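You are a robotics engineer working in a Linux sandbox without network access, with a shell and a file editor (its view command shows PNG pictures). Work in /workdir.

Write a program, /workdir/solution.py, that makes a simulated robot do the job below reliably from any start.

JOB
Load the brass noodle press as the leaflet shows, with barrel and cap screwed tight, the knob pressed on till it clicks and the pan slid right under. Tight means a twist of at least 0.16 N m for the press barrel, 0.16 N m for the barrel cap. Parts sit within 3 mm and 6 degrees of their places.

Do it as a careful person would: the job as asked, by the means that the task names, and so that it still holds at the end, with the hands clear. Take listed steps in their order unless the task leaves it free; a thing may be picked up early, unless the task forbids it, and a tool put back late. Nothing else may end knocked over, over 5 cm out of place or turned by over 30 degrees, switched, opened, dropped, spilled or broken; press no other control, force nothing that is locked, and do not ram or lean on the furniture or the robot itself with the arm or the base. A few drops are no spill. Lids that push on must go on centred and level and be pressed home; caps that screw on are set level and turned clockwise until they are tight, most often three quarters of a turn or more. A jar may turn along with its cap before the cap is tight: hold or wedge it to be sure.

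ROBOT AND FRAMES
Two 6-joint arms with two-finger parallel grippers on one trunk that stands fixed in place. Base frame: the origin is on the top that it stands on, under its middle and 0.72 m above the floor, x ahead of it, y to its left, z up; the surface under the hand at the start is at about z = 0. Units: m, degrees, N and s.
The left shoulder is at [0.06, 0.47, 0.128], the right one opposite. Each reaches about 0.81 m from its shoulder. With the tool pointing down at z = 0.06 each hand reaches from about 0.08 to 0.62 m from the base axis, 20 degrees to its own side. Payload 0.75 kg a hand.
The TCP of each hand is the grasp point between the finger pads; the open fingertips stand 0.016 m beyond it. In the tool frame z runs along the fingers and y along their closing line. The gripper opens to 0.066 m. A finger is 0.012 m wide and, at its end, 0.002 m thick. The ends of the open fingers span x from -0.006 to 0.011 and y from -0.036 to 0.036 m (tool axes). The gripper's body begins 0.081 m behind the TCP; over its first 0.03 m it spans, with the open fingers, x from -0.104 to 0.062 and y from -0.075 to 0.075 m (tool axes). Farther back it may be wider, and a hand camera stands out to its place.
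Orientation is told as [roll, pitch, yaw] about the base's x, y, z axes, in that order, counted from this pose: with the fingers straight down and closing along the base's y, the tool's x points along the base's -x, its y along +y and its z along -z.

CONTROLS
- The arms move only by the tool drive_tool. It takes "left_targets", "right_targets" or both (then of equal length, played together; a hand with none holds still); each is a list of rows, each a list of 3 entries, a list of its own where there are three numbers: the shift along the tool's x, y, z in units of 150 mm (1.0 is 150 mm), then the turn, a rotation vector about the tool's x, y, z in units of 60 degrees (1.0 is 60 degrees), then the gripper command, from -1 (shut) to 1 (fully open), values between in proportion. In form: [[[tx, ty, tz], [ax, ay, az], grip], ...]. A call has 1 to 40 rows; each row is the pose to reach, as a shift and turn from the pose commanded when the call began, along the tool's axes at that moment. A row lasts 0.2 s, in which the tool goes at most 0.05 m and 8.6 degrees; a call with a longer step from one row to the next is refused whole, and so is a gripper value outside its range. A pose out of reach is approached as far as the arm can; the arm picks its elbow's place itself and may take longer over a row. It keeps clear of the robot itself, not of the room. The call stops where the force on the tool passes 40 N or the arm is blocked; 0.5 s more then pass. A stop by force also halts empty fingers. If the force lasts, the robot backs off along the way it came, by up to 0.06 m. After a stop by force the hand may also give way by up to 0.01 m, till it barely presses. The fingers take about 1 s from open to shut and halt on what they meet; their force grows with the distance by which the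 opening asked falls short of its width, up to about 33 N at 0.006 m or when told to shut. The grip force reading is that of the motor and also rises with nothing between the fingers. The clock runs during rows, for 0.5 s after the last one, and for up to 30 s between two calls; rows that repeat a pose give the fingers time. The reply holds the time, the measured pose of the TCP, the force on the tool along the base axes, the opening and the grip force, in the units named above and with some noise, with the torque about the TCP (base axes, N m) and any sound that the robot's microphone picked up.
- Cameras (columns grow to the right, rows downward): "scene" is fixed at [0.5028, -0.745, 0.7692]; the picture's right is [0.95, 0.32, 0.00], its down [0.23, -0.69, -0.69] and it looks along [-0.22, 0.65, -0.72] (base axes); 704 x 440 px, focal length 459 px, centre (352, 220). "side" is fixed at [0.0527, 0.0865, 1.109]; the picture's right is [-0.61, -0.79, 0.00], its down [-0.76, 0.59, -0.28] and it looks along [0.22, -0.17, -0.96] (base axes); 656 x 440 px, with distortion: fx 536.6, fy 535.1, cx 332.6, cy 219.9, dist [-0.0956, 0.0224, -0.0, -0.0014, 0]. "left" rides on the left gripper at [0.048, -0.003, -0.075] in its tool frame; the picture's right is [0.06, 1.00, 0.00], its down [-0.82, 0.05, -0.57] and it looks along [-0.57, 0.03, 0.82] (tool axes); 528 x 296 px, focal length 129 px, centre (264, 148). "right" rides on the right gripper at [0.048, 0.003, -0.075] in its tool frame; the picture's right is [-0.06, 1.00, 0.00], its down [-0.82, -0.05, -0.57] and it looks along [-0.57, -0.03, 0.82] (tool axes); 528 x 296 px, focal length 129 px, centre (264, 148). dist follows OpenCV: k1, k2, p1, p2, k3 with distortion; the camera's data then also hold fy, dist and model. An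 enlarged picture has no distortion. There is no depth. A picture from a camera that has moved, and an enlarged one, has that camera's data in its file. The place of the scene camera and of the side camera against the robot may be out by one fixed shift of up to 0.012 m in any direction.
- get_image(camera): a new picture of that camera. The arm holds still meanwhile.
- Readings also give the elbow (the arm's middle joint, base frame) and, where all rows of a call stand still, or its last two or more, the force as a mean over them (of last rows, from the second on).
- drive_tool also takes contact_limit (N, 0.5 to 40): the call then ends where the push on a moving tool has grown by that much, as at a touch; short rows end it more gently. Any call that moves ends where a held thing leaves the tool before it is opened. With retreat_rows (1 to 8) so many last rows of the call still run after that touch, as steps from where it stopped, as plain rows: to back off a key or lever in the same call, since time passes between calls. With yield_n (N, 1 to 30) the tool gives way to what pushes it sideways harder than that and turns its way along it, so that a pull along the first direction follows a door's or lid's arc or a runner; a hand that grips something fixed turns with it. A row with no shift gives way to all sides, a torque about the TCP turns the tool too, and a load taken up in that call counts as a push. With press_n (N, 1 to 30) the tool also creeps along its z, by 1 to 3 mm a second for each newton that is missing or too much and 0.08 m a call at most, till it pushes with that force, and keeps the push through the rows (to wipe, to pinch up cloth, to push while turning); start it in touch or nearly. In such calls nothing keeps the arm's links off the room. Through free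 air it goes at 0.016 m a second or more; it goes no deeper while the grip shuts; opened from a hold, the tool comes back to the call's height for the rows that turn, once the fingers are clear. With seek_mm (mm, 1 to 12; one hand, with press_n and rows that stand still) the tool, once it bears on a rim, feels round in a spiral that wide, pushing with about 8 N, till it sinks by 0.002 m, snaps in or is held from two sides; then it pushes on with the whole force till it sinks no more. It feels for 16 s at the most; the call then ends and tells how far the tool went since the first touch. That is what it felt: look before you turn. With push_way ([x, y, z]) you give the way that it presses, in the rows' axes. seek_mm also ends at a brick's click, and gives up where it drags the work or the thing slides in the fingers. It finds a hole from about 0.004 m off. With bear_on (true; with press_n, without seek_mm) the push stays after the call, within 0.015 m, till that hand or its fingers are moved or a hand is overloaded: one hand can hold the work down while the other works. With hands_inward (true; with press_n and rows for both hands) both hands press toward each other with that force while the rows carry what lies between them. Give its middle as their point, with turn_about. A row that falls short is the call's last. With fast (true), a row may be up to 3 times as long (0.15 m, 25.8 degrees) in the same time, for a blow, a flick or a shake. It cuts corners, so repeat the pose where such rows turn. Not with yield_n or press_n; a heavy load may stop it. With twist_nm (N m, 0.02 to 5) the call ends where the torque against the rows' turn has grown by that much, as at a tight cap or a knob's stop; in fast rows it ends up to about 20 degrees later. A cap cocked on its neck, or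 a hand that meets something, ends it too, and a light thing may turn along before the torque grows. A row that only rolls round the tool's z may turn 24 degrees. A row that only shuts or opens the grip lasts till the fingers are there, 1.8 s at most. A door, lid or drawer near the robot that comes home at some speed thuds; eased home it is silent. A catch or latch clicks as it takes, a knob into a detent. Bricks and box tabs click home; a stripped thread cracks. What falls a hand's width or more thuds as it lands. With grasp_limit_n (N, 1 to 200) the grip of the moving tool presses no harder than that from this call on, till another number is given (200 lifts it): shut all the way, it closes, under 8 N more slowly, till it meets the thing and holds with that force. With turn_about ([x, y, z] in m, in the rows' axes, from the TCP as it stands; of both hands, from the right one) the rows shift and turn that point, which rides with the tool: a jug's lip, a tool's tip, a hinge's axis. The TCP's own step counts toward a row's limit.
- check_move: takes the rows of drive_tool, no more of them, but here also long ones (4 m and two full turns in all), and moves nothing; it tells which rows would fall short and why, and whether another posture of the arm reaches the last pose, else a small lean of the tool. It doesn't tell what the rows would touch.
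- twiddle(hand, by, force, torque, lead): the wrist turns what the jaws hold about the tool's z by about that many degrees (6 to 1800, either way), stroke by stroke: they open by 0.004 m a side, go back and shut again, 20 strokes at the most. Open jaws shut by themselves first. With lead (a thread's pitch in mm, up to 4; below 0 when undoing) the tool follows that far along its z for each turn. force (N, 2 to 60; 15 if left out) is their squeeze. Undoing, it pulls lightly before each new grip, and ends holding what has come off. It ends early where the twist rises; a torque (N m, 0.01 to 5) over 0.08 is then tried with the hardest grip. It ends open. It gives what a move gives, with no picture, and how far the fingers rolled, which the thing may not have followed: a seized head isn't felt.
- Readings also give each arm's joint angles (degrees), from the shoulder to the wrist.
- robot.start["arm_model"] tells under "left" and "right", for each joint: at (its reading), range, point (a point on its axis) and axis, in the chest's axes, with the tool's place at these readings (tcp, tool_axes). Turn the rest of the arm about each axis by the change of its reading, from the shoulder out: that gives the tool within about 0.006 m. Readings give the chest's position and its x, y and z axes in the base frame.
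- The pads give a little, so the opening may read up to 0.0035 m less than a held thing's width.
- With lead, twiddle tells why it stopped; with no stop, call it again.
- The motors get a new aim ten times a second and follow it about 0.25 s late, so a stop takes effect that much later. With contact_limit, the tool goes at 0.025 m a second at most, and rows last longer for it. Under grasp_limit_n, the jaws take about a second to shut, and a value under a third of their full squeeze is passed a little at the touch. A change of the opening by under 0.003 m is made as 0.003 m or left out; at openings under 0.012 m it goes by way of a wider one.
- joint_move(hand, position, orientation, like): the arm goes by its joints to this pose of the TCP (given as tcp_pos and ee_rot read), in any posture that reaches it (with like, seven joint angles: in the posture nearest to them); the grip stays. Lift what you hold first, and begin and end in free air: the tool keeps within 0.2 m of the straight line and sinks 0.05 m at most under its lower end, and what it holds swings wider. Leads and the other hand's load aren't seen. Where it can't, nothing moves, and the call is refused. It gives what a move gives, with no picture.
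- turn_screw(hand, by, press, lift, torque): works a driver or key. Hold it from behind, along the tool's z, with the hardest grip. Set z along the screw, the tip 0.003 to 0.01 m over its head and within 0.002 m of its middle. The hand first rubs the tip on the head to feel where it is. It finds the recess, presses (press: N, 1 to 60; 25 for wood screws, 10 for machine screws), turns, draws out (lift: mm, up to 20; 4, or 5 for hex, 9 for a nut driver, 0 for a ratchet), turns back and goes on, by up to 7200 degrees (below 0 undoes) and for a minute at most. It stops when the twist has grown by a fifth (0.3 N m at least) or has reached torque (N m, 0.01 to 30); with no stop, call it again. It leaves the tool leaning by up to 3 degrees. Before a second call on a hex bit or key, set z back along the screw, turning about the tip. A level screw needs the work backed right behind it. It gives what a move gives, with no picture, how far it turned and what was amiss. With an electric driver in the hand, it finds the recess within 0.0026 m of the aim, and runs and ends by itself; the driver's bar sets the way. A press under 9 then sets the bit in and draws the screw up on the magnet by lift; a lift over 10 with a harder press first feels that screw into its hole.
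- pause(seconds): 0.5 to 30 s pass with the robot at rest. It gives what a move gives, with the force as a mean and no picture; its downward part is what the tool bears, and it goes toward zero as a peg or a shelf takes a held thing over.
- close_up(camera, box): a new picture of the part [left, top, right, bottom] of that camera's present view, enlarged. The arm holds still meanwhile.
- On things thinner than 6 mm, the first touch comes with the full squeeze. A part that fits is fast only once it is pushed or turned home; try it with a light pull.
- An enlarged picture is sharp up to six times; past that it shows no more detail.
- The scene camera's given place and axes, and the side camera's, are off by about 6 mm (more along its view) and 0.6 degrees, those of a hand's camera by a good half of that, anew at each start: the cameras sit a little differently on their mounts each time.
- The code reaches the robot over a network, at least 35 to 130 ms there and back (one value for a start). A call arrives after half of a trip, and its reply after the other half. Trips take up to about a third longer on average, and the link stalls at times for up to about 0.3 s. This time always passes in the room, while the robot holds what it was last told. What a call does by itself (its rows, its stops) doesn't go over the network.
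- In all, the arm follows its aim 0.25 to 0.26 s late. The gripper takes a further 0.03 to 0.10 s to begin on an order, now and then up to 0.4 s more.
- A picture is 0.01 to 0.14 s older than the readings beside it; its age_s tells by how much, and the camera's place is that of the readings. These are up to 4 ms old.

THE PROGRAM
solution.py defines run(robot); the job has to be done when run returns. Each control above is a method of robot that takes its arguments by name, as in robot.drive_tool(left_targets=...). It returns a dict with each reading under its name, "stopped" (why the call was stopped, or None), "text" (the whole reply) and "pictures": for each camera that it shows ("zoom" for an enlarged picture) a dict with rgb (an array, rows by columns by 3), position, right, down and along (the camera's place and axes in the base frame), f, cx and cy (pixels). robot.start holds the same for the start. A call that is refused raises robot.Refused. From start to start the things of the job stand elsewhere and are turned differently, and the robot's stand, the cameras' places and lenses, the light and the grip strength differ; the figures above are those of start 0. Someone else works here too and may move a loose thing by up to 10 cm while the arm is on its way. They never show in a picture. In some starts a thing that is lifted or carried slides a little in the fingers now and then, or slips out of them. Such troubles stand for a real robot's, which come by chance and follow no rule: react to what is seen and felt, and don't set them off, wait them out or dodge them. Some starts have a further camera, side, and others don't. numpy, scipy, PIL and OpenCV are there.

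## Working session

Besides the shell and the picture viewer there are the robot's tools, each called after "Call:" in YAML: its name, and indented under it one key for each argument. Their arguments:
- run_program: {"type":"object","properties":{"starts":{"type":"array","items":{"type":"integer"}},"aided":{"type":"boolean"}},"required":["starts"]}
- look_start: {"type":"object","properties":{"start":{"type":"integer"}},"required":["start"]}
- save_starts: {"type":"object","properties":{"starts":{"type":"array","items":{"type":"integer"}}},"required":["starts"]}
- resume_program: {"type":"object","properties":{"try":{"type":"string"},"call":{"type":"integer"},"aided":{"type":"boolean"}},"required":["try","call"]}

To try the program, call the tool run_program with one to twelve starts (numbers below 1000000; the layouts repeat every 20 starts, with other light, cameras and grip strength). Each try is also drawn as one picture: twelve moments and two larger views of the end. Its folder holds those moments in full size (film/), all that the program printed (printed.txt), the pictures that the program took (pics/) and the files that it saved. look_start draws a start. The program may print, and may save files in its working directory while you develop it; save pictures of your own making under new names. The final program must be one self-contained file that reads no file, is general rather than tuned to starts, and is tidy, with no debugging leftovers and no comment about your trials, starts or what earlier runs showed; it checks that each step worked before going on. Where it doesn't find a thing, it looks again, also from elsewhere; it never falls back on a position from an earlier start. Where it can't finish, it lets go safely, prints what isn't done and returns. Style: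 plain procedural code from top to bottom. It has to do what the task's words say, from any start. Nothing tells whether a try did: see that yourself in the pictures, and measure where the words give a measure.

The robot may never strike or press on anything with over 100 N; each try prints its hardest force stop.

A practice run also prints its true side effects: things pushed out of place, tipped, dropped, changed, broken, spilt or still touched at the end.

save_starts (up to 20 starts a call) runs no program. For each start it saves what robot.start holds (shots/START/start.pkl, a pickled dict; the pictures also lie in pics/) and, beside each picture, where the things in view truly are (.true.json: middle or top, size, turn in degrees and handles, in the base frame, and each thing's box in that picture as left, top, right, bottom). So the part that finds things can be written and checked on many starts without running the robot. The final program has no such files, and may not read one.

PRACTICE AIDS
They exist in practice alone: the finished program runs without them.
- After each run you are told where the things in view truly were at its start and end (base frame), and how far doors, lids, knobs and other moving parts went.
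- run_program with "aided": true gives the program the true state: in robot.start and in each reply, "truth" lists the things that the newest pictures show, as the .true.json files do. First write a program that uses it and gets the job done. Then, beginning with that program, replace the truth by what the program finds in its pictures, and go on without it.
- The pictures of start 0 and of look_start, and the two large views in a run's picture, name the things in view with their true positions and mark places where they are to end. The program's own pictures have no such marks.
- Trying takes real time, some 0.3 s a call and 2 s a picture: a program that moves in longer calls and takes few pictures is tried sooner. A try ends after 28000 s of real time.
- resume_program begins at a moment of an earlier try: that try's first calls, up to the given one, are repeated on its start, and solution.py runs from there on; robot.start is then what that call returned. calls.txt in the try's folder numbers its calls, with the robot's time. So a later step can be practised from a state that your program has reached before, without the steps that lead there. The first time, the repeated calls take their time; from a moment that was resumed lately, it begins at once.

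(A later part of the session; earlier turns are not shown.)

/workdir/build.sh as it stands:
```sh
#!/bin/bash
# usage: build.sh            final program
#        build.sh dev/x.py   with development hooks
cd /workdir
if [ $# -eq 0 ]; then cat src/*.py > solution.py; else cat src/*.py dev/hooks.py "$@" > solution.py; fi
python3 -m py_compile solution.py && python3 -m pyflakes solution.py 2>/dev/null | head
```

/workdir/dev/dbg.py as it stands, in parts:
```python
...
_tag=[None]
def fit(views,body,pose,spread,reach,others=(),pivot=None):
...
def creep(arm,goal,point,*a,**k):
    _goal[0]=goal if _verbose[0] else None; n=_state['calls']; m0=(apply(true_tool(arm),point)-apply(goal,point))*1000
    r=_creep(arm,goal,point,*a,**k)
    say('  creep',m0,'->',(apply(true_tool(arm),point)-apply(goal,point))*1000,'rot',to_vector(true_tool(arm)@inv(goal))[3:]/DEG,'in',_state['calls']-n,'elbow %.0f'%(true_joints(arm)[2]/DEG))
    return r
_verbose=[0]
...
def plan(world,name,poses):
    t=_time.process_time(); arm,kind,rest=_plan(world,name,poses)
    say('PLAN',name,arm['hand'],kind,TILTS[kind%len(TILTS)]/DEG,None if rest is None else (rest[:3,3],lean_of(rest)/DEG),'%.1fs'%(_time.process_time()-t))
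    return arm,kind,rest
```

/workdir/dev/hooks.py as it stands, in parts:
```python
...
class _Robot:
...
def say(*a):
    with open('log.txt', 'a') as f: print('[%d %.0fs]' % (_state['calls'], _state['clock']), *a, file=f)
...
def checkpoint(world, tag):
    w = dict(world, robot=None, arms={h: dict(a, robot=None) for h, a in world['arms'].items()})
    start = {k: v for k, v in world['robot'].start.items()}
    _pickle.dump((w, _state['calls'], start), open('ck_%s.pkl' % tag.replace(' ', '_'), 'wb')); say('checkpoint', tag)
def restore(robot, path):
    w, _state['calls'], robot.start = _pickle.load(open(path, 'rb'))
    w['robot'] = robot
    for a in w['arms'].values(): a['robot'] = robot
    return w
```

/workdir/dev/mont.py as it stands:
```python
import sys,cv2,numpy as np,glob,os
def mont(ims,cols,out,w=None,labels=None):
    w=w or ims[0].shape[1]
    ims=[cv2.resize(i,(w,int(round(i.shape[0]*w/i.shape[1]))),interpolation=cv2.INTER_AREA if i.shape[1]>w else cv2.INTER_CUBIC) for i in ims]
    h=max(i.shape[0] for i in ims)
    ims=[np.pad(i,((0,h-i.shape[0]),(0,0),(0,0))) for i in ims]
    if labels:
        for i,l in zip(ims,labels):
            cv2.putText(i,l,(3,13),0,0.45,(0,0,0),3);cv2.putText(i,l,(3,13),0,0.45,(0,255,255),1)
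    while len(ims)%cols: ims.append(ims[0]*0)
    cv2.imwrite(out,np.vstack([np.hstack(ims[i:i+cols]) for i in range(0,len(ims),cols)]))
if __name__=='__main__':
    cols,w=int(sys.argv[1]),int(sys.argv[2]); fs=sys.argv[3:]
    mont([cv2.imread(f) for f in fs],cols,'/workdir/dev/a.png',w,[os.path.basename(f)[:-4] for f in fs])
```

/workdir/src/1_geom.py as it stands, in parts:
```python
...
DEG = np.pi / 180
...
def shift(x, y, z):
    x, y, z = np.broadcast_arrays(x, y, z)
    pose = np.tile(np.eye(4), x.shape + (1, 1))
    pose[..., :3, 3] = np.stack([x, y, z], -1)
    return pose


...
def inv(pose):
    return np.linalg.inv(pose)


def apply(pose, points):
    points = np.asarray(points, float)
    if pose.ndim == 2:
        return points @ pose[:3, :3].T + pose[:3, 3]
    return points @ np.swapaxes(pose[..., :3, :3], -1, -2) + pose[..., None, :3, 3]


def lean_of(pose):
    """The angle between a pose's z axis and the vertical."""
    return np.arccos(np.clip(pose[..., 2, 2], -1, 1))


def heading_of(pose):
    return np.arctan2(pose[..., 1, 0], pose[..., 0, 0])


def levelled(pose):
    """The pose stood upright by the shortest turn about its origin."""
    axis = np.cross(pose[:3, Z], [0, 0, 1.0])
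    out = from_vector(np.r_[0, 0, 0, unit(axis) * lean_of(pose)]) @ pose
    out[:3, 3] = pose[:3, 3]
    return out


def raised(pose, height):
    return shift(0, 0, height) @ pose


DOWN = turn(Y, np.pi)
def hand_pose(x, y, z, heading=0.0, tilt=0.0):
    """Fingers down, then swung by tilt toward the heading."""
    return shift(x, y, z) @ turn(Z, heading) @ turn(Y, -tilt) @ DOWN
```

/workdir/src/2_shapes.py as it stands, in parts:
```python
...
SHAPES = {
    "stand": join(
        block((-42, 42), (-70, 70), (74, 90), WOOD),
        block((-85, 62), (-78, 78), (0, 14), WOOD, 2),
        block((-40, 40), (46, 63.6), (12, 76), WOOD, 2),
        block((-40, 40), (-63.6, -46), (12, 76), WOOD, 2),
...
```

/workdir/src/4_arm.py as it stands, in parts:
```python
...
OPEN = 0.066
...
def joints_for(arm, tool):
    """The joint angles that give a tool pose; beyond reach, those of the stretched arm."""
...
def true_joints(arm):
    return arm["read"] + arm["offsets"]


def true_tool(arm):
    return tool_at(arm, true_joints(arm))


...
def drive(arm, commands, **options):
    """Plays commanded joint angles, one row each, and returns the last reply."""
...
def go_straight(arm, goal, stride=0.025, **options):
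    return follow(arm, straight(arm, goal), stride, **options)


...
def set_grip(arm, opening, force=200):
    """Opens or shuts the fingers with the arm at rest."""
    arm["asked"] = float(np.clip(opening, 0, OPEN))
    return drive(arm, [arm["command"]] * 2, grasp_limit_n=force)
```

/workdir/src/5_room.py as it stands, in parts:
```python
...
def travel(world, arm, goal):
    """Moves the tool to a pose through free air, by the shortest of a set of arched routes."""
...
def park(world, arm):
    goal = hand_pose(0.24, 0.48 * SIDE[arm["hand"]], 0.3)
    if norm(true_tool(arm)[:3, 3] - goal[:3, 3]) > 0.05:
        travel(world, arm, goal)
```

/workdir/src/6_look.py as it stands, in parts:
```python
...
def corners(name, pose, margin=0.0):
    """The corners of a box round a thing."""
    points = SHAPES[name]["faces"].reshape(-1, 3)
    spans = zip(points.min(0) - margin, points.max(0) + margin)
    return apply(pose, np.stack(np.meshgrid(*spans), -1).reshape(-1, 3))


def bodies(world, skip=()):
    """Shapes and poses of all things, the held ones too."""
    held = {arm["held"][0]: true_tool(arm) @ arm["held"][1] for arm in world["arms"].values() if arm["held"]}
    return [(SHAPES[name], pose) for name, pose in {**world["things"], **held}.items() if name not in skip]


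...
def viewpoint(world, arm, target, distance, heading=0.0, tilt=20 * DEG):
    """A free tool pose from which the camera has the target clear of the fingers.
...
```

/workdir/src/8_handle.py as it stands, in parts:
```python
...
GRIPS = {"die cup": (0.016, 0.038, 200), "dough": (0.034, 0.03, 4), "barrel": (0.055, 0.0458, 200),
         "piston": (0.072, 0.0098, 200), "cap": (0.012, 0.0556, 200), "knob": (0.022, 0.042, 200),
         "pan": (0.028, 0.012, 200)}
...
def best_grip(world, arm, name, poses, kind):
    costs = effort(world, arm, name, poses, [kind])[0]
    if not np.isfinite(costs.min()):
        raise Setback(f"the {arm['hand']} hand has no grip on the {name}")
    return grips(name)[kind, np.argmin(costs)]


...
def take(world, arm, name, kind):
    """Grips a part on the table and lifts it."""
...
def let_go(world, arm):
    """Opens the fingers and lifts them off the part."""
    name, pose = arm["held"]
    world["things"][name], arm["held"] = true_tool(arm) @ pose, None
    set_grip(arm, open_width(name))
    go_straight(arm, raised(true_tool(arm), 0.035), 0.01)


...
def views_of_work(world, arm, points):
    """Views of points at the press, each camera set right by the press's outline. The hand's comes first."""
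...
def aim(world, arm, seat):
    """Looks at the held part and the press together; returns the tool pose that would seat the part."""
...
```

```bash
cd /workdir && cat runs/022_start2/log.txt; ls runs/022_start2; cat runs/022_start2/printed.txt
```

```text
[358 366s] PLAN piston right 15 22.5 None 0.6s
[360 369s]  fit piston 0.83 n142 moved [  2.19   8.18 -10.34] [ 0.25 -0.08 -0.06] sd [0.29 0.89 1.72 0.37 0.25 6.92]
[362 370s]  fit piston 0.66 n249 moved [-0.23 -3.47  4.31] [-0.26 -0.04  1.16] sd [0.15 0.28 0.67 0.23 0.15 4.76]
[364 372s]   creep [ 1.15 -0.51  6.46] -> [-0.44  0.77 -0.68] rot [-0.38  0.06 -1.27] in 2 elbow 138
[365 372s]  fit piston 0.65 n251 moved [ 0.1  -0.02  1.41] [ 0.07 -0.05 -1.68] sd [0.16 0.29 0.63 0.24 0.16 4.84]
[371 376s]   creep [-0.47  0.88 25.99] -> [-0.03  0.68 -1.05] rot [-0.86 -0.06  0.68] in 6 elbow 141
[372 376s]  fit piston 0.59 n275 moved [0.17 0.1  1.32] [-0.13 -0.1   0.71] sd [0.15 0.28 0.44 0.3  0.16 5.19]
[375 379s]   creep [-0.07  0.41  5.64] -> [ 0.02 -0.22  0.13] rot [-0.68 -0.15 -0.06] in 3 elbow 142
[378 382s]  fit piston 0.94 n228 moved [-1.55 -5.07  4.45] [ 0.45 -0.57  0.26] sd [0.23 0.49 0.37 0.32 0.19 1.39]
[378 382s] held [6.49 0.35 2.79] 0.0087
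[380 385s]  fit work 0.78 n116 moved [-0.22 -0.12  0.79] [-0.26  0.07 -0.21] sd [0.36 0.38 0.91 0.2  0.15 0.24]
[381 385s]  fit work 0.69 n158 moved [-0.41  0.66  1.18] [0.08 0.35 0.01] sd [0.94 0.65 0.77 0.12 0.14 0.22]
[382 385s]  fit work 0.65 n123 moved [-0.77 -0.18  0.34] [ 0.05 -0.19 -0.05] sd [0.58 0.3  1.13 0.11 0.24 0.11]
[382 385s]  fit piston 0.93 n268 moved [-0.38 -0.65  1.16] [-0.64  0.4  -0.01] sd [0.2  0.17 0.12 0.19 0.2  0.94]
[384 388s]    steer [ 1.91 -2.33 -0.  ] -> [-0.96 -0.44 -0.14] rot [-0.75  0.09  0.27] Fz -3
[384 388s]   creep [-2.12  2.59  4.53] -> [-0.96 -0.44 -0.14] rot [-0.75  0.09  0.27] in 1 elbow 54
[385 388s]  fit work 0.69 n126 moved [-0.03 -0.29  0.69] [-0.17  0.01 -0.2 ] sd [0.31 0.34 0.79 0.2  0.15 0.23]
[386 388s]  fit work 0.66 n163 moved [-0.49  0.57  1.07] [0.07 0.28 0.02] sd [0.9  0.61 0.75 0.11 0.13 0.2 ]
[387 388s]  fit work 0.60 n118 moved [-0.71 -0.16  0.31] [ 0.04 -0.2  -0.05] sd [0.55 0.29 1.12 0.11 0.24 0.11]
[387 388s]  fit piston 0.91 n326 moved [ 0.33  0.02 -0.12] [ 0.28 -0.14 -0.02] sd [0.19 0.17 0.12 0.19 0.19 0.95]
[388 390s]    steer [ 0.46  0.2  -2.05] -> [-0.5  -0.31 36.83] rot [-0.56  0.01 -0.  ] Fz 2
[389 391s]    steer [ 0.2   0.12 -2.05] -> [ 1.37  0.11 31.5 ] rot [-0.7  -0.25 -0.27] Fz 4
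[390 392s]    steer [-0.91 -0.07 -0.  ] -> [ 1.36  0.27 30.77] rot [-0.66 -0.17 -0.22] Fz 3
[391 392s]    steer [-0.9  -0.18 -0.  ] -> [-0.48 -1.46 30.17] rot [-1.03  0.17 -0.21] Fz -2
[392 393s]    steer [ 0.35  1.05 -0.  ] -> [ 0.38  0.49 29.37] rot [-0.65  0.04 -0.24] Fz 3
[393 394s]    steer [-0.15 -0.19 -2.  ] -> [ 0.38  0.69 29.07] rot [-0.65  0.04 -0.23] Fz 4
[394 395s]    steer [-0.16 -0.3  -2.  ] -> [ 0.56  0.78 26.87] rot [-0.65  0.03 -0.21] Fz 3
[395 395s]    steer [-0.17 -0.24 -2.  ] -> [ 0.08  0.18 20.77] rot [-1.08  0.29 -0.18] Fz 3
[396 396s]    steer [-0.02 -0.05 -2.77] -> [-0.02 -0.23 16.7 ] rot [-1.16  0.33 -0.24] Fz 3
[397 397s]    steer [ 0.01  0.07 -3.99] -> [-0.19 -0.07 11.65] rot [-1.34  0.43 -0.21] Fz 3
[398 398s]    steer [ 0.06  0.02 -5.51] -> [0.13 0.74 5.62] rot [-1.26  0.38 -0.04] Fz 3
[399 398s]    steer [-0.04 -0.22 -5.62] -> [-0.07  0.52 -1.03] rot [-1.43  0.47 -0.08] Fz 3
[399 398s]   creep [-0.9  -0.4  36.84] -> [-0.07  0.52 -1.03] rot [-1.43  0.47 -0.08] in 12 elbow 61
[399 398s] checkpoint piston_held
[401 402s] piston [ -0.11   0.04 139.66] 1.6712948965699224
[402 402s]  fit work 0.78 n172 moved [-0.18 -0.52  0.67] [-0.09  0.09 -0.19] sd [0.21 0.24 0.5  0.15 0.12 0.2 ]
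[403 402s]  fit work 0.67 n210 moved [-0.59  0.7   1.06] [ 0.02  0.27 -0.02] sd [0.86 0.6  0.71 0.09 0.11 0.18]
[404 402s]  fit work 0.60 n119 moved [-0.32 -0.04  0.07] [ 0.03 -0.17 -0.03] sd [0.5  0.25 1.12 0.11 0.25 0.12]
[404 402s]  fit piston 0.85 n278 moved [-0.21  0.34  0.7 ] [ 0.21 -0.17 -0.01] sd [0.2  0.22 0.26 0.2  0.19 0.57]
[404 402s] piston at [ -0.22   0.34 138.7 ] [ -0.47   0.01 226.7 ]
[404 402s] checkpoint piston
calls.txt
ck_piston.pkl
ck_piston_held.pkl
film
film.png
log.txt
ov_001_piston.jpg
ov_002_piston.jpg
ov_003_piston.jpg
ov_004_piston.jpg
ov_005_piston.jpg
ov_006_work.jpg
ov_007_work.jpg
ov_008_work.jpg
ov_009_piston.jpg
ov_010_piston.jpg
ov_011_piston.jpg
ov_012_work.jpg
ov_013_work.jpg
ov_014_work.jpg
ov_015_piston.jpg
ov_016_piston.jpg
ov_017_piston.jpg
ov_018_work.jpg
ov_019_work.jpg
ov_020_work.jpg
ov_021_piston.jpg
ov_022_piston.jpg
ov_023_piston.jpg
pics
printed.txt
solution.py
```

```bash
cd /workdir && python3 dev/mont.py 2 800 runs/022_start2/ov_00[1-5]* runs/022_start2/ov_016* runs/022_start2/ov_021* runs/022_start2/ov_022*
```

```text
(no output)
```

View /workdir/dev/a.png

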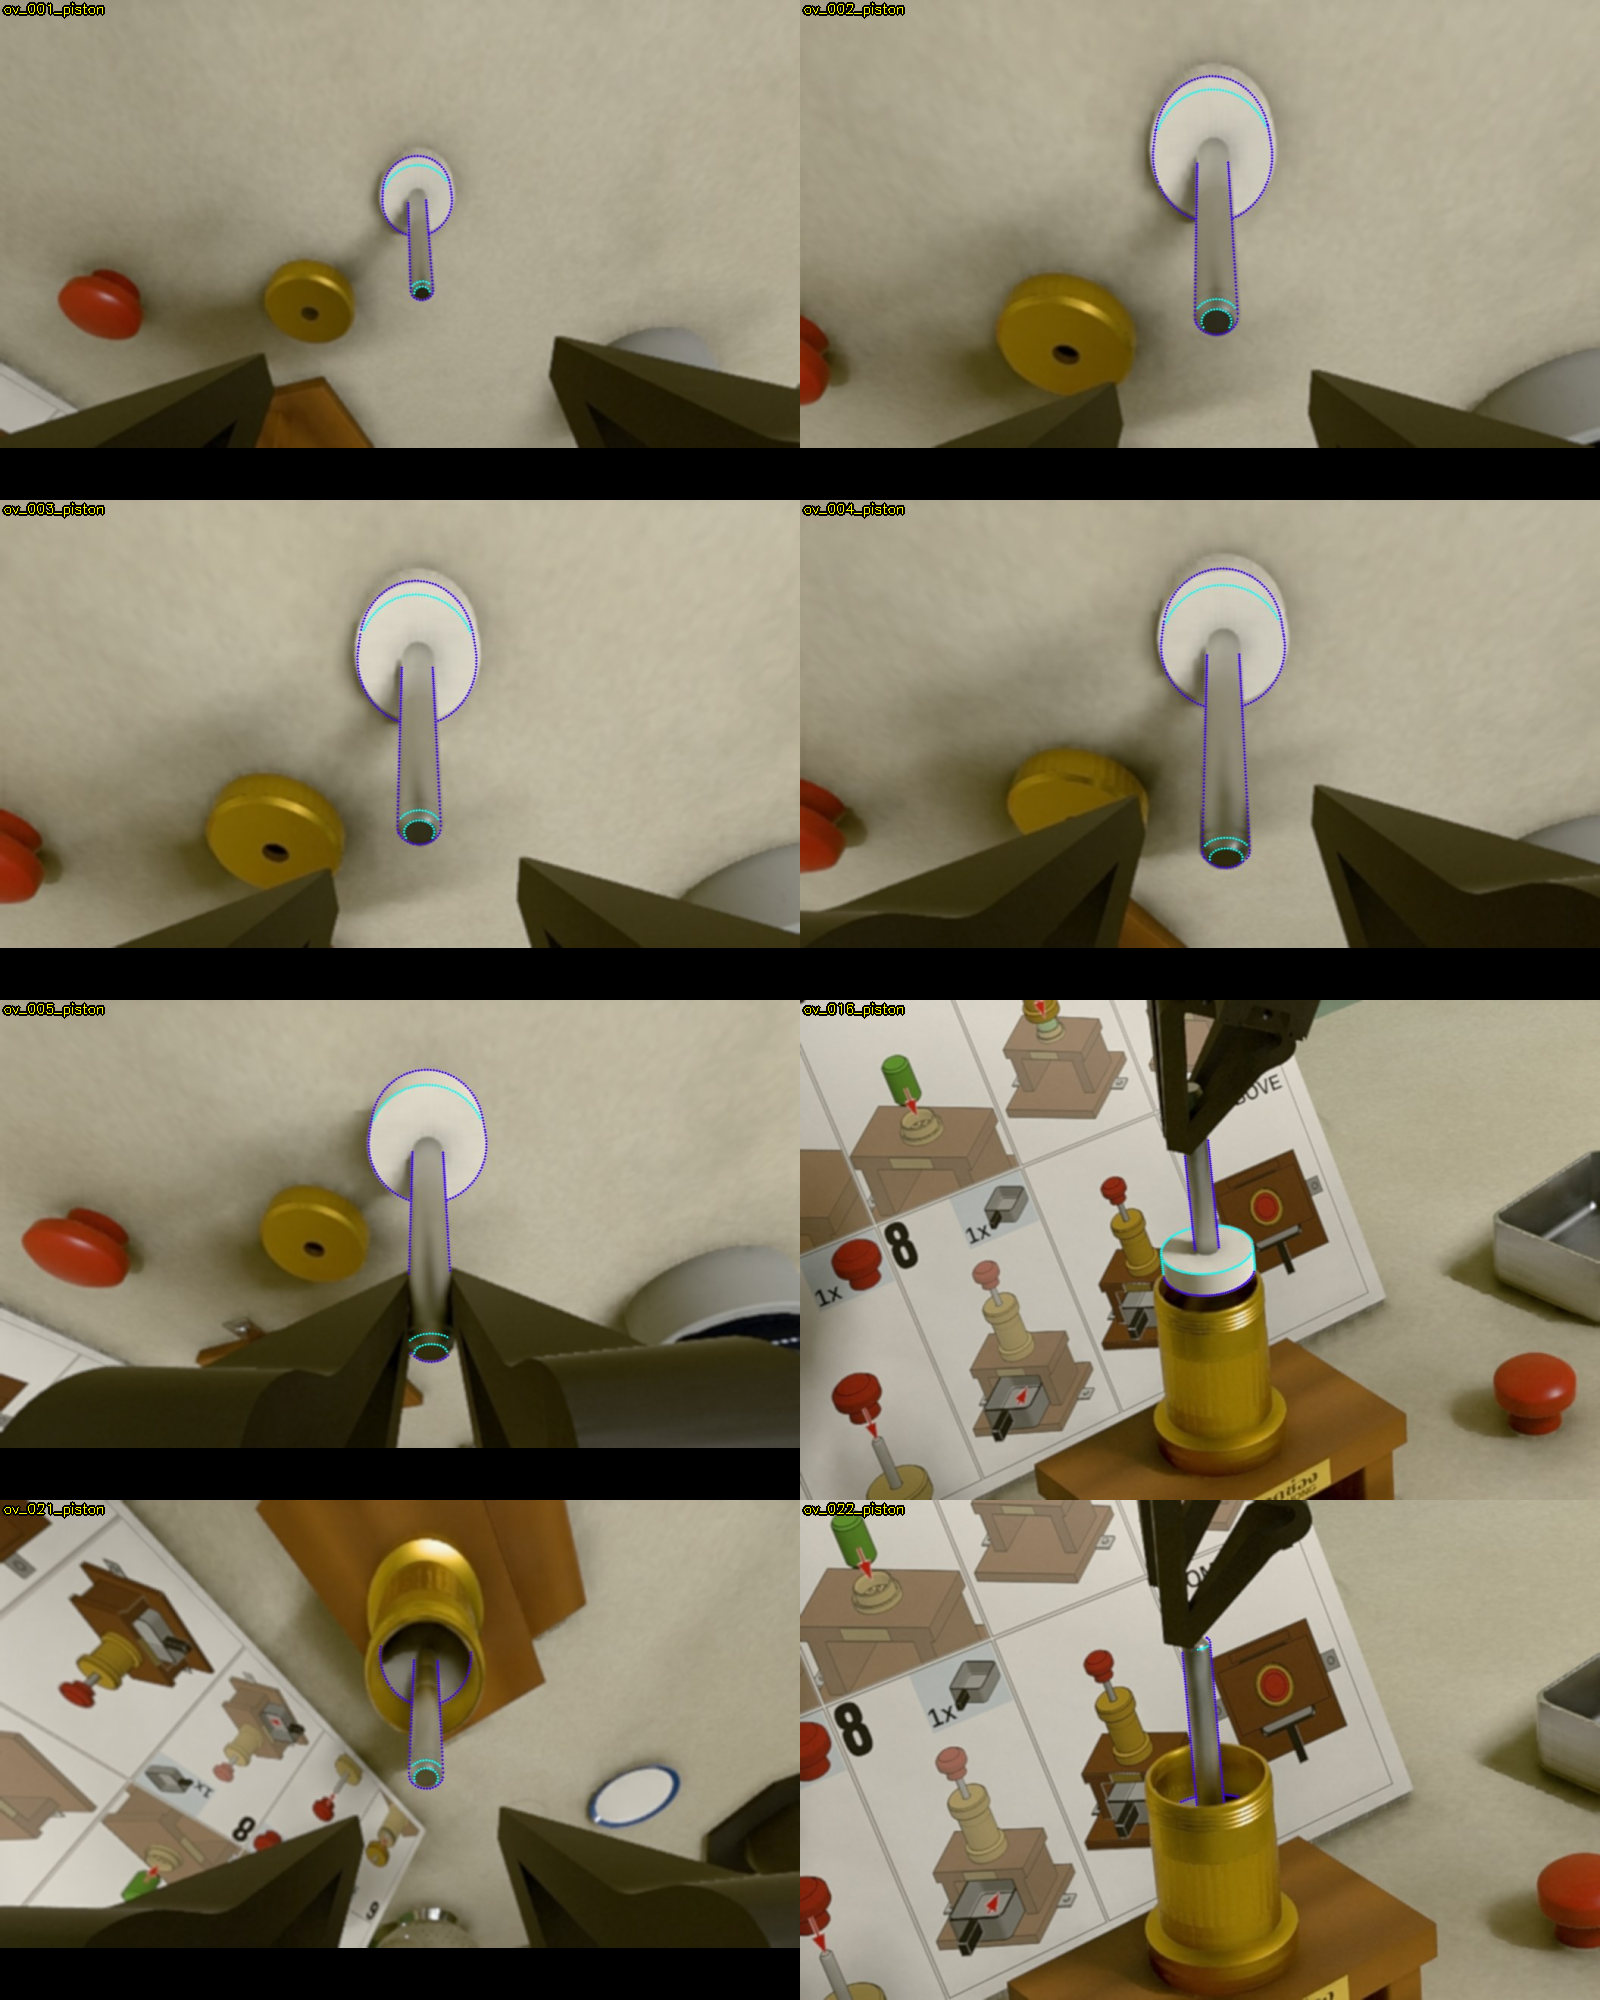

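```bash
cd /workdir && cat > dev/exp8.py <<'EOF'
def run(robot):
    robot=_Robot(robot); world=restore(robot,'/workdir/runs/022_start2/ck_piston.pkl'); _tag[0]=1
    S=world['things']['stand']
    name,zs='cap',.1585
    tip=apply(world['things']['piston'],[0,0,.088])
    over=shift(*(tip-[0,0,.0115]))
    seat=S@shift(0,0,zs); way=[raised(seat,.005),raised(over,.03)]
    arm,kind,rest=plan(world,name,way)
    for a in world['arms'].values():
        if a is not arm: park(world,a)
    _tag[0]=2
    take(world,arm,name,kind); say('held',apply(arm['held'][1],[0,0,GRIPS[name][0]])*1000,arm['opening'])
    grip=best_grip(world,arm,name,way,kind)
    travel(world,arm,way[1]@grip)
    _verbose[0]=1; _tag[0]=1
    goal=aim(world,arm,over); foot=apply(arm['held'][1],[0,0,.0115])
    go_straight(arm,raised(goal,.015),.008)
    creep(arm,raised(goal,.007),foot,step=.003)
    _tag[0]=2
    goal=aim(world,arm,over); foot=apply(arm['held'][1],[0,0,.0115])
    creep(arm,raised(goal,-.02),foot,.018)
    goal=aim(world,arm,seat); foot=arm['held'][1][:3,3]
    creep(arm,goal,foot,.011)
    goal=aim(world,arm,seat)
    say('left',(true_tool(arm)@inv(goal)@seat)[:3,3]-seat[:3,3])
    _verbose[0]=0
    checkpoint(world,name+'_held')
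    let_go(world,arm); say(name,(inv(S)@world['things'][name])[:3,3]*1000,lean_of(world['things'][name])/DEG)
    views=views_of_work(world,arm,corners(name,seat,.02))
    f=fit(views,SHAPES[name],world['things'][name],[.002,.002,.004,.05,.05,.01],.005,bodies(world,[name]),seat)
    say('cap at',(inv(S)@f['pose'])[:3,3]*1000,lean_of(f['pose'])/DEG)
    world['things'][name]=f['pose']; world['fitted'].append(name)
    checkpoint(world,name)
EOF
./build.sh dev/dbg.py dev/exp8.py
```

```text
(no output)
```

Call:
resume_program:
  try: "022_start2"
  call: 404

```text
start 2: the program ran to its end; ended at 455 s after 67 calls; force stops 0; side effects: none; picture: runs/023_start2/film.png
truly, at the start (base frame, m): die cup middle [0.16, 0.015, 0.009], turned -82.0 degrees; pandan dough middle [0.336, 0.281, 0.023], turned 105.0 degrees; piston middle [0.132, -0.195, 0.044], turned 1.0 degrees; catch pan middle [0.414, -0.344, 0.02], turned 8.0 degrees; press barrel middle [0.321, 0.177, 0.026], turned 78.0 degrees; barrel cap middle [0.217, -0.149, 0.009], turned -159.0 degrees; push knob middle [0.334, -0.193, 0.016], turned 24.0 degrees; leaflet middle [0.565, 0.0, 0.133], turned -91.0 degrees; flat dough saucer middle [0.24, 0.3, 0.003], turned -90.0 degrees
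truly, at the end (base frame, m): piston middle [0.33, 0.0, 0.182], turned -12.0 degrees; catch pan middle [0.414, -0.344, 0.02], turned 8.0 degrees; press barrel middle [0.33, 0.0, 0.13], turned 150.0 degrees; barrel cap middle [0.33, 0.0, 0.175], turned 165.0 degrees; push knob middle [0.334, -0.193, 0.016], turned 24.0 degrees; leaflet middle [0.565, 0.0, 0.133], turned -91.0 degrees; flat dough saucer middle [0.24, 0.3, 0.003], turned -90.0 degrees
```

```bash
cd /workdir && cat runs/023_start2/log.txt; cat runs/023_start2/printed.txt
```

```text
[404 402s] PLAN cap right 15 22.5 None 1.0s
[406 406s]  fit cap 0.93 n136 moved [-0.07 -0.07  0.84] [-0.21 -0.07 -0.38] sd [0.11 0.31 0.61 0.36 0.39 3.21]
[408 408s]  fit cap 0.84 n133 moved [ 0.01 -0.    0.12] [ 0.06  0.07 -0.77] sd [0.06 0.12 0.21 0.24 0.31 1.87]
[412 411s]   creep [-1.63 -0.27 14.02] -> [ 0.94 -0.79 -0.81] rot [-0.77 -0.53  0.89] in 4 elbow 130
[413 411s]  fit cap 0.84 n139 moved [-0.26 -0.12 -0.14] [0.07 0.02 0.76] sd [0.06 0.11 0.17 0.22 0.27 1.77]
[417 414s]   creep [ 1.2  -0.66 15.89] -> [-0.49  0.02 -0.03] rot [-0.71 -0.04  0.24] in 4 elbow 131
[418 414s]  fit cap 0.84 n140 moved [ 0.02  0.   -0.15] [ 0.02  0.04 -0.14] sd [0.05 0.1  0.13 0.18 0.23 1.65]
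[422 417s]   creep [-0.51  0.03  8.11] -> [-0.28  0.17 -0.64] rot [-0.52 -0.15  0.29] in 4 elbow 131
[425 421s]  fit cap 0.89 n127 moved [-0.29  0.25  0.17] [0.18 0.02 0.03] sd [0.06 0.13 0.14 0.21 0.28 1.16]
[425 421s] held [2.37 0.26 8.27] 0.0536
[427 424s]  fit work 0.79 n175 moved [ 0.34 -0.15  0.49] [-0.15  0.14 -0.2 ] sd [0.32 0.38 0.64 0.16 0.13 0.22]
[428 424s]  fit work 0.80 n156 moved [ 0.65 -0.01  0.55] [ 0.03  0.28 -0.02] sd [1.16 0.82 0.9  0.09 0.14 0.25]
[429 424s]  fit work 0.59 n133 moved [-0.77 -0.21  0.67] [ 0.05 -0.1  -0.07] sd [0.63 0.37 1.17 0.12 0.23 0.12]
[429 424s]  fit cap 0.85 n223 moved [0.38 0.6  0.65] [-0.11  0.02  0.08] sd [0.09 0.08 0.08 0.22 0.19 0.89]
[431 427s]    steer [-0.33  0.29 -3.  ] -> [ 0.68 -0.18  4.82] rot [-0.08  0.05 -0.05] Fz 3
[432 428s]    steer [-0.27  0.07 -3.  ] -> [-0.56  0.43  1.23] rot [-0.06  0.23 -0.34] Fz 3
[433 429s]    steer [ 0.23 -0.17 -1.23] -> [-0.56  0.49  1.22] rot [ 0.16  0.19 -0.48] Fz 3
[434 430s]    steer [ 0.23 -0.2  -1.22] -> [-0.68  0.77 -1.07] rot [ 0.08  0.24 -0.47] Fz 4
[434 430s]   creep [ 0.69 -0.61  7.11] -> [-0.68  0.77 -1.07] rot [ 0.08  0.24 -0.47] in 4 elbow 60
[435 430s]  fit work 0.82 n154 moved [0.25 0.25 0.32] [-0.27  0.17 -0.14] sd [0.33 0.36 0.66 0.17 0.13 0.22]
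[436 430s]  fit work 0.76 n133 moved [ 0.6  -0.11  0.52] [ 0.06  0.24 -0.05] sd [1.19 0.85 0.93 0.11 0.17 0.26]
[437 430s]  fit work 0.68 n102 moved [-0.77 -0.22  0.54] [ 0.05 -0.15 -0.05] sd [0.65 0.37 1.18 0.12 0.25 0.11]
[437 430s]  fit cap 0.88 n219 moved [-0.13 -0.58 -0.55] [-0.2  -0.08  0.11] sd [0.1  0.08 0.09 0.24 0.21 0.91]
[438 432s]    steer [ 0.33  0.08 -2.26] -> [-0.47 -0.5  22.77] rot [-0.05  0.05 -0.01] Fz 2
[439 432s]    steer [ 0.19  0.2  -2.  ] -> [-0.28 -0.27 22.06] rot [ 0.04 -0.    0.01] Fz 2
[440 433s]    steer [ 0.11  0.11 -2.  ] -> [-0.43 -0.71 18.88] rot [-0.14  0.1   0.03] Fz 2
[441 434s]    steer [ 0.19  0.32 -2.  ] -> [-0.1  -0.05 19.37] rot [ 0.12 -0.07 -0.06] Fz 2
[442 435s]    steer [ 0.04  0.02 -2.  ] -> [-0.22  0.16 17.47] rot [ 0.12 -0.07 -0.04] Fz 3
[443 435s]    steer [ 0.09 -0.06 -2.  ] -> [-0.25  0.17 15.47] rot [ 0.12 -0.07 -0.02] Fz 2
[444 436s]    steer [ 0.07 -0.05 -2.  ] -> [-0.29  0.15 12.37] rot [ 0.03 -0.01  0.11] Fz 2
[445 437s]    steer [ 0.09 -0.05 -2.  ] -> [0.19 0.28 8.59] rot [ 0.07 -0.15  0.01] Fz 1
[446 438s]    steer [-0.06 -0.08 -2.82] -> [ 0.06 -0.47  4.91] rot [ 0.19 -0.34  0.04] Fz 2
[447 439s]    steer [-0.02  0.14 -3.93] -> [ 0.23 -0.04  2.1 ] rot [ 0.27 -0.39  0.07] Fz 2
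[448 439s]    steer [-0.07  0.01 -2.1 ] -> [ 0.11 -0.03  0.6 ] rot [ 0.27 -0.39  0.09] Fz 2
[448 439s]   creep [-0.76 -0.19 25.55] -> [ 0.11 -0.03  0.6 ] rot [ 0.27 -0.39  0.09] in 11 elbow 67
[449 439s]  fit work 0.78 n173 moved [-0.09 -0.12  0.08] [-0.14  0.12 -0.09] sd [0.18 0.22 0.34 0.13 0.1  0.17]
[450 439s]  fit work 0.64 n266 moved [-0.61  0.56  1.04] [0.04 0.22 0.01] sd [0.76 0.54 0.63 0.07 0.09 0.15]
[451 439s]  fit work 0.73 n102 moved [-0.51 -0.11  0.41] [ 0.02 -0.12 -0.05] sd [0.52 0.29 1.17 0.11 0.25 0.11]
[451 439s]  fit cap 0.74 n198 moved [-0.27 -0.19 -0.01] [-0.26  0.32 -0.2 ] sd [0.1  0.09 0.1  0.25 0.22 0.9 ]
[452 441s]    steer [ 0.07 -0.09 -6.  ] -> [-0.39 -0.08 30.05] rot [-0.21  0.03 -0.03] Fz 1
[453 442s]    steer [ 0.16  0.03 -5.71] -> [-0.15  0.17 26.03] rot [-0.13 -0.02  0.12] Fz 2
[454 443s]    steer [ 0.06 -0.07 -4.51] -> [-0.19  0.33 22.12] rot [-0.04 -0.07  0.17] Fz 1
[455 444s]    steer [ 0.08 -0.13 -3.34] -> [-0.23  0.24 19.72] rot [-0.05 -0.07  0.19] Fz 0
[456 444s]    steer [ 0.09 -0.09 -2.62] -> [-0.33  0.14 19.62] rot [-0.04 -0.07  0.19] Fz 0
[457 445s]    steer [ 0.13 -0.06 -2.59] -> [-0.14  0.28 18.61] rot [ 0.04 -0.12  0.21] Fz 1
[458 446s]    steer [ 0.06 -0.11 -2.28] -> [-0.63 -0.48 14.13] rot [-0.13 -0.01  0.25] Fz 1
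[459 447s]    steer [ 0.28  0.21 -2.  ] -> [-0.36  0.12 10.72] rot [ 0.04 -0.12  0.19] Fz 1
[460 447s]    steer [ 0.14 -0.05 -2.  ] -> [-0.15  0.46 10.31] rot [ 0.13 -0.17  0.2 ] Fz 1
[461 448s]    steer [ 0.06 -0.18 -2.  ] -> [0.06 0.25 8.42] rot [ 0.08 -0.25  0.18] Fz 1
[462 449s]    steer [-0.02 -0.08 -2.  ] -> [-0.01  0.3   8.35] rot [ 0.17 -0.33 -0.12] Fz 1
[463 450s]    steer [ 0.   -0.09 -2.  ] -> [0.   0.3  8.35] rot [ 0.18 -0.34 -0.22] Fz 6
[463 450s]   creep [-0.18  0.23 37.53] -> [0.   0.3  8.35] rot [ 0.18 -0.34 -0.22] in 12 elbow 73
[464 450s]  fit work 0.81 n142 moved [-0.22 -0.16 -0.45] [0.1  0.07 0.06] sd [0.2  0.28 0.41 0.16 0.12 0.16]
[465 450s]  fit work 0.63 n219 moved [-0.18  0.44  0.29] [-0.17  0.03 -0.1 ] sd [0.77 0.55 0.68 0.09 0.12 0.15]
[466 450s]  fit work 0.77 n84 moved [-0.11  0.04 -0.1 ] [-0.04 -0.11 -0.05] sd [0.51 0.29 1.21 0.12 0.26 0.12]
[466 450s]  fit cap 0.78 n150 moved [-0.44 -0.41  0.34] [-0.98  0.76 -0.1 ] sd [0.1  0.08 0.09 0.24 0.24 0.89]
[466 450s] left [-0.   -0.    0.01]
[466 450s] checkpoint cap_held
[468 454s] cap [ -0.58  -0.3  167.27] 1.0827900622071887
[469 454s]  fit work 0.80 n149 moved [-0.14 -0.56 -0.06] [ 0.05  0.08 -0.09] sd [0.19 0.26 0.36 0.15 0.11 0.16]
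[470 454s]  fit work 0.75 n185 moved [-0.15  0.31  0.36] [-0.09  0.08 -0.04] sd [0.85 0.61 0.76 0.08 0.1  0.14]
[471 454s]  fit work 0.75 n103 moved [-0.22  0.04 -0.36] [ 0.03 -0.16 -0.06] sd [0.46 0.26 1.15 0.12 0.25 0.11]
[471 454s]  fit cap 0.76 n180 moved [0.34 0.29 0.19] [ 0.06 -0.33 -0.05] sd [0.12 0.11 0.09 0.22 0.22 0.55]
[471 454s] cap at [ -0.24  -0.01 167.46] 0.9039686377486305
[471 454s] checkpoint cap
```

```bash
cd /workdir && cat > dev/exp9.py <<'EOF'
def run(robot):
    robot=_Robot(robot); world=restore(robot,'/workdir/runs/023_start2/ck_cap.pkl'); _tag[0]=1
    arm=world['arms']['right']; S=world['things']['stand']
    def roll(a,step=20,**k):
        n=int(abs(a)/step)+1
        r=drive(arm,[arm['command']+np.eye(6)[5]*a*DEG*(i+1)/n for i in range(n)],**k)
        say('roll %.1f lag %.2f'%(arm['read'][5]/DEG,(arm['command']-arm['read'])[5]/DEG),(true_tool(arm)[:3,3]-S[:3,3])*1000,'lean %.1f'%(lean_of(true_tool(arm)@DOWN)/DEG),r['right_ft_force'],r['right_moment'],r['right_grip_width'],r['right_gripper_force'])
        return r
    set_grip(arm,OPEN)
    z=.170
    def upright(z): return hand_pose(*apply(S,[0,0,z]),heading_of(levelled(true_tool(arm)@DOWN)))
    say(true_joints(arm)/DEG, joints_for(arm,upright(z+.02))/DEG)
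    go_straight(arm,upright(z+.012),.01)
    done=False
    for stroke in range(8):
        roll(-160-arm['command'][5]/DEG)
        creep(arm,upright(z),np.zeros(3))
        set_grip(arm,0,200)
        z0=true_tool(arm)[2,3]
        while arm['command'][5]<145*DEG:
            r=roll(15)
            if (arm['command']-arm['read'])[5]>1.1*DEG: done=True; break
        if done: break
        set_grip(arm,OPEN); z-=.0017
    checkpoint(world,'snug')
    for i in range(30):
        r=roll(2)
        if abs(r['right_moment'][2])>.55: break
    roll(-3)
    set_grip(arm,OPEN)
    go_straight(arm,raised(upright(z),.01),.01)
    seat=S@shift(0,0,.159)
    views=views_of_work(world,arm,corners('cap',seat,.02))
    world['fitted'].remove('cap')
    _tag[0]=2
    f=fit(views,SHAPES['cap'],seat,[.002,.002,.004,.05,.05,.01],.005,bodies(world,['cap']),seat)
    say('cap at',(inv(S)@f['pose'])[:3,3]*1000,lean_of(f['pose'])/DEG)
    world['things']['cap']=f['pose']; world['fitted'].append('cap')
    checkpoint(world,'screwed')
EOF
./build.sh dev/dbg.py dev/exp9.py
```

```text
(no output)
```

Call:
resume_program:
  try: "023_start2"
  call: 471

```text
start 2: the program ran to its end; ended at 556 s after 109 calls; force stops 0; side effects: none; picture: runs/024_start2/film.png
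truly, at the start (base frame, m): die cup middle [0.16, 0.015, 0.009], turned -82.0 degrees; pandan dough middle [0.336, 0.281, 0.023], turned 105.0 degrees; piston middle [0.132, -0.195, 0.044], turned 1.0 degrees; catch pan middle [0.414, -0.344, 0.02], turned 8.0 degrees; press barrel middle [0.321, 0.177, 0.026], turned 78.0 degrees; barrel cap middle [0.217, -0.149, 0.009], turned -159.0 degrees; push knob middle [0.334, -0.193, 0.016], turned 24.0 degrees; leaflet middle [0.565, 0.0, 0.133], turned -91.0 degrees; flat dough saucer middle [0.24, 0.3, 0.003], turned -90.0 degrees
truly, at the end (base frame, m): piston middle [0.33, 0.0, 0.182], turned -12.0 degrees; catch pan middle [0.414, -0.344, 0.02], turned 8.0 degrees; press barrel middle [0.33, 0.0, 0.13], turned 150.0 degrees; barrel cap middle [0.33, 0.0, 0.169], turned 125.0 degrees; push knob middle [0.334, -0.193, 0.016], turned 24.0 degrees; leaflet middle [0.565, 0.0, 0.133], turned -91.0 degrees; flat dough saucer middle [0.24, 0.3, 0.003], turned -90.0 degrees
```

```bash
cd /workdir && cat runs/024_start2/log.txt | awk 'NR<30 || NR%4==0 || NR>95'; cat runs/024_start2/printed.txt
```

```text
[472 456s] [60.06 20.34 66.2  -0.79 70.62  0.81] [ 59.87  43.91  29.18  -0.   106.91   0.51]
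[474 460s] roll -159.6 lag -0.36 [  1.43   1.63 183.52] lean 0.3 [3.2, 6.2, 3.0] [-0.05, 0.1, 0.01] 0.0657 0.1
[477 462s]   creep [ 1.43  1.63 13.52] -> [ 0.06 -0.15 -0.  ] rot [-1.04  0.73  0.45] in 3 elbow 34
[479 465s] roll -145.5 lag 0.57 [ -0.73  -0.74 170.7 ] lean 1.3 [-1.9, -2.7, -9.2] [0.63, 0.14, 0.04] 0.0533 32.8
[480 466s] roll -130.3 lag 0.33 [ -0.74  -0.83 171.9 ] lean 1.4 [1.1, 1.6, -1.6] [0.0, 0.0, -0.03] 0.0533 33.0
[481 466s] roll -115.3 lag 0.33 [ -0.82  -0.24 170.37] lean 1.3 [-4.9, -10.9, -15.5] [0.74, -0.05, 0.07] 0.0533 31.7
[482 467s] roll -100.4 lag 0.42 [ -0.82  -0.04 170.28] lean 1.2 [-4.6, -9.0, -13.9] [0.64, -0.12, 0.04] 0.0533 32.3
[483 468s] roll -85.2 lag 0.21 [ -0.72   0.16 170.1 ] lean 1.2 [-4.0, -7.2, -13.6] [0.48, -0.16, 0.05] 0.0533 32.3
[484 469s] roll -70.6 lag 0.67 [ -0.25   0.35 170.27] lean 1.3 [0.5, 1.1, -9.3] [-0.04, 0.01, 0.07] 0.0533 32.3
[485 470s] roll -55.5 lag 0.53 [ -0.04   0.45 170.15] lean 1.2 [3.0, 5.4, -2.7] [-0.06, 0.23, 0.04] 0.0533 32.5
[486 471s] roll -40.6 lag 0.66 [  0.14   0.54 170.04] lean 1.3 [2.8, 3.7, -7.7] [-0.23, 0.69, 0.08] 0.0533 32.0
[487 472s] roll -25.6 lag 0.67 [  0.06   0.35 169.85] lean 1.2 [1.4, 2.3, -8.0] [0.18, 0.41, 0.08] 0.0533 32.1
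[488 472s] roll -10.5 lag 0.51 [  0.35   0.24 169.84] lean 1.2 [5.1, 7.3, -5.1] [0.04, 0.49, 0.11] 0.0533 32.4
[489 473s] roll 4.2 lag 0.79 [  0.44   0.14 169.85] lean 1.3 [0.8, 0.7, -9.7] [0.31, 0.5, 0.04] 0.0533 32.2
[490 474s] roll 19.4 lag 0.60 [  0.84   0.14 169.45] lean 1.3 [-0.1, -0.8, -10.1] [0.53, 0.3, 0.02] 0.0533 32.3
[491 475s] roll 34.4 lag 0.60 [  0.92   0.03 169.34] lean 1.4 [4.1, 4.4, -6.4] [0.55, 0.29, 0.05] 0.0533 32.4
[492 476s] roll 49.4 lag 0.60 [  1.05  -0.16 169.16] lean 1.2 [10.2, 16.4, 3.9] [0.07, 0.23, 0.09] 0.0533 32.2
[493 476s] roll 64.7 lag 0.38 [  0.94  -0.36 169.19] lean 1.3 [2.6, 2.9, -6.1] [0.54, -0.02, 0.06] 0.0533 32.6
[494 477s] roll 79.4 lag 0.60 [  0.74  -0.56 169.27] lean 1.4 [1.4, 2.3, -6.2] [0.61, -0.26, 0.03] 0.0533 32.6
[495 478s] roll 94.4 lag 0.60 [  0.53  -0.86 169.11] lean 1.5 [-7.0, -11.9, -17.6] [0.84, -0.36, 0.01] 0.0533 32.2
[496 479s] roll 109.6 lag 0.42 [  0.54  -0.76 169.01] lean 1.5 [9.2, 14.8, 3.7] [-0.31, 0.25, 0.06] 0.053 31.6
[497 480s] roll 124.4 lag 0.66 [  0.34  -1.26 168.92] lean 1.6 [-7.0, -11.5, -16.5] [0.22, -0.01, 0.04] 0.053 32.4
[498 481s] roll 139.8 lag 0.27 [  0.23  -1.16 168.9 ] lean 1.7 [1.2, 1.1, -8.0] [0.0, 0.53, 0.1] 0.053 31.8
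[499 481s] roll 154.4 lag 0.65 [  0.04  -1.06 168.9 ] lean 1.7 [5.7, 7.8, -2.8] [-0.08, 0.67, 0.09] 0.053 32.4
[501 486s] roll -159.8 lag -0.25 [  0.64  -0.46 169.3 ] lean 1.3 [8.6, 15.2, 3.8] [-0.17, 0.06, -0.01] 0.066 0.0
[502 487s]   creep [ 0.64 -0.46  1.  ] -> [ 0.66 -0.26 -0.1 ] rot [-1.04  0.72  0.22] in 1 elbow 35
[504 490s] roll -145.3 lag 0.35 [ -0.32  -0.85 169.47] lean 1.3 [-1.5, -2.6, -1.5] [0.47, -0.04, 0.05] 0.053 32.6
[505 490s] roll -130.5 lag 0.53 [ -0.31  -0.65 169.36] lean 1.2 [1.3, 3.0, -0.1] [0.33, 0.11, 0.06] 0.053 33.0
[506 491s] roll -115.7 lag 0.70 [ -0.43  -0.65 169.17] lean 1.4 [-5.5, -8.8, -9.2] [0.75, -0.1, 0.08] 0.053 32.8
[509 494s] roll -70.6 lag 0.59 [ -0.24   0.04 169.18] lean 1.4 [6.6, 9.4, 0.3] [-0.23, 0.21, 0.08] 0.053 32.1
[513 497s] roll -10.5 lag 0.56 [  0.36  -0.17 168.23] lean 1.4 [5.7, 9.8, -0.4] [0.19, 0.51, 0.08] 0.0527 31.6
[517 500s] roll 49.4 lag 0.57 [  0.16  -0.47 167.45] lean 1.4 [-4.1, -7.7, -9.2] [0.68, 0.01, 0.05] 0.0524 30.5
[521 503s] roll 109.2 lag 0.78 [  0.15  -0.37 167.09] lean 1.6 [5.1, 8.7, -0.6] [-0.18, 0.18, 0.07] 0.0524 30.7
[526 510s] roll -159.8 lag -0.22 [  0.46  -0.64 172.54] lean 1.0 [-2.6, -5.1, -4.8] [0.18, -0.06, -0.01] 0.066 0.1
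[532 516s] roll -115.6 lag 0.67 [  0.68  -0.49 164.94] lean 1.4 [3.5, 4.5, -0.1] [0.49, 0.18, 0.09] 0.0527 33.3
[536 519s] roll -55.6 lag 0.61 [  0.09  -0.98 164.69] lean 1.5 [-4.2, -8.6, -8.8] [0.23, -0.17, 0.04] 0.0527 33.2
[540 522s] roll 4.3 lag 0.73 [ -0.12  -0.89 164.44] lean 1.6 [3.8, 5.4, -0.9] [0.17, 0.57, 0.03] 0.0527 33.0
[544 525s] roll 64.0 lag 0.99 [ -0.62  -0.59 164.53] lean 1.7 [-4.7, -8.3, -7.1] [0.51, 0.12, 0.07] 0.0527 32.7
[548 528s] roll 124.6 lag 0.44 [ -0.31   0.21 164.24] lean 1.4 [6.2, 11.6, -0.2] [-0.18, 0.29, 0.08] 0.0527 32.4
[554 537s]   creep [-0.21 -0.85  4.74] -> [ 0.1  -0.1  -3.03] rot [-0.94  1.04  0.07] in 2 elbow 37
[559 541s] roll -100.5 lag 0.53 [  0.63  -0.8  159.69] lean 1.2 [-1.9, -4.1, -6.2] [0.56, -0.2, 0.03] 0.0515 32.7
[563 544s] roll -40.4 lag 0.42 [  0.1   -1.12 159.48] lean 1.7 [-4.4, -6.4, -7.7] [0.1, 0.17, 0.05] 0.0515 32.9
[566 547s] checkpoint snug
[570 550s] roll 10.9 lag 2.13 [ -0.47  -0.81 159.75] lean 1.5 [8.9, 12.6, 3.9] [0.03, 0.31, 0.34] 0.0515 33.2
[574 553s] roll 17.4 lag 3.58 [ -0.49  -0.81 159.78] lean 1.7 [4.8, 5.0, -0.5] [0.36, 0.43, 0.56] 0.0515 32.6
[580 555s]  fit work 0.67 n89 moved [-0.2   0.01 -0.46] [ 0.05 -0.15 -0.06] sd [0.51 0.23 1.28 0.11 0.25 0.13]
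[580 555s]  fit cap 0.63 n142 moved [0.8  0.49 2.34] [-0.41 -0.88  0.02] sd [0.14 0.11 0.15 0.44 0.37 0.56]
[580 555s] cap at [  0.8    0.5  161.34] 0.9738730288250965
[580 555s] checkpoint screwed
```

```bash
cd /workdir && cat > dev/exp10.py <<'EOF'
def run(robot):
    robot=_Robot(robot); world=restore(robot,'/workdir/runs/024_start2/ck_screwed.pkl'); _tag[0]=1
    S=world['things']['stand']; arm=world['arms']['right']
    world['things']['cap']=S@shift(0,0,.1608)
    drive(arm,[arm['command']*[1,1,1,1,1,k] for k in np.linspace(1,0,4)])
    travel(world,arm,viewpoint(world,arm,apply(S,[0,0,.2]),.2))
    views=views_of_work(world,arm,corners('piston',world['things']['piston'],.02))
    f=fit(views,SHAPES['piston'],world['things']['piston'],[.001,.001,.002,.01,.01,.01],.003,bodies(world,['piston']),world['things']['piston'])
    say('piston at',(inv(S)@f['pose'])[:3,3]*1000,apply(inv(S)@f['pose'],[0,0,.088])*1000)
    world['things']['piston']=f['pose']
    name='knob'
    tip=apply(world['things']['piston'],[0,0,.088])
    over=shift(*tip)
    way=[raised(over,-.01),raised(over,.025)]
    arm,kind,rest=plan(world,name,way)
    for a in world['arms'].values():
        if a is not arm: park(world,a)
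    _tag[0]=2
    take(world,arm,name,kind); say('held',apply(arm['held'][1],[0,0,GRIPS[name][0]])*1000,arm['opening'])
    grip=best_grip(world,arm,name,way,kind)
    travel(world,arm,way[1]@grip)
    _verbose[0]=1; _tag[0]=1
    goal=aim(world,arm,over); foot=arm['held'][1][:3,3]
    go_straight(arm,raised(goal,.015),.008)
    creep(arm,raised(goal,.007),foot,step=.003)
    _tag[0]=2
    goal=aim(world,arm,over); foot=arm['held'][1][:3,3]
    checkpoint(world,name+'_over')
    creep(arm,raised(goal,-.02),foot,.02)
    goal=aim(world,arm,over)
    say('left',((true_tool(arm)@inv(goal)@over)[:3,3]-over[:3,3])*1000)
    _verbose[0]=0
    checkpoint(world,name+'_held')
    for n in (10,20,30):
        way=-true_tool(arm)[2,:3]
        r=drive(arm,[arm['command']]*8,press_n=n,push_way=way.tolist())
        say('pressed',n,((true_tool(arm)@inv(goal)@over)[:3,3]-over[:3,3])*1000,r['right_ft_force'],r['right_grip_width'])
        goal=aim(world,arm,over)
        say('left',((true_tool(arm)@inv(goal)@over)[:3,3]-over[:3,3])*1000)
    checkpoint(world,name+'_pressed')
EOF
./build.sh dev/dbg.py dev/exp10.py
```

```text
(no output)
```

Call:
resume_program:
  try: "024_start2"
  call: 580

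```text
start 2: the program ran to its end; ended at 605 s after 62 calls; force stops 0; side effects: lod dough broken; lod knob is still touched; picture: runs/025_start2/film.png
truly, at the start (base frame, m): die cup middle [0.16, 0.015, 0.009], turned -82.0 degrees; pandan dough middle [0.336, 0.281, 0.023], turned 105.0 degrees; piston middle [0.132, -0.195, 0.044], turned 1.0 degrees; catch pan middle [0.414, -0.344, 0.02], turned 8.0 degrees; press barrel middle [0.321, 0.177, 0.026], turned 78.0 degrees; barrel cap middle [0.217, -0.149, 0.009], turned -159.0 degrees; push knob middle [0.334, -0.193, 0.016], turned 24.0 degrees; leaflet middle [0.565, 0.0, 0.133], turned -91.0 degrees; flat dough saucer middle [0.24, 0.3, 0.003], turned -90.0 degrees
truly, at the end (base frame, m): piston middle [0.331, 0.0, 0.165], turned -11.0 degrees; catch pan middle [0.414, -0.344, 0.02], turned 8.0 degrees; press barrel middle [0.33, 0.0, 0.13], turned 150.0 degrees; barrel cap middle [0.33, 0.0, 0.169], turned 125.0 degrees; push knob middle [0.331, 0.001, 0.212], turned 72.0 degrees; leaflet middle [0.565, 0.0, 0.133], turned -91.0 degrees; flat dough saucer middle [0.24, 0.3, 0.003], turned -90.0 degrees
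```

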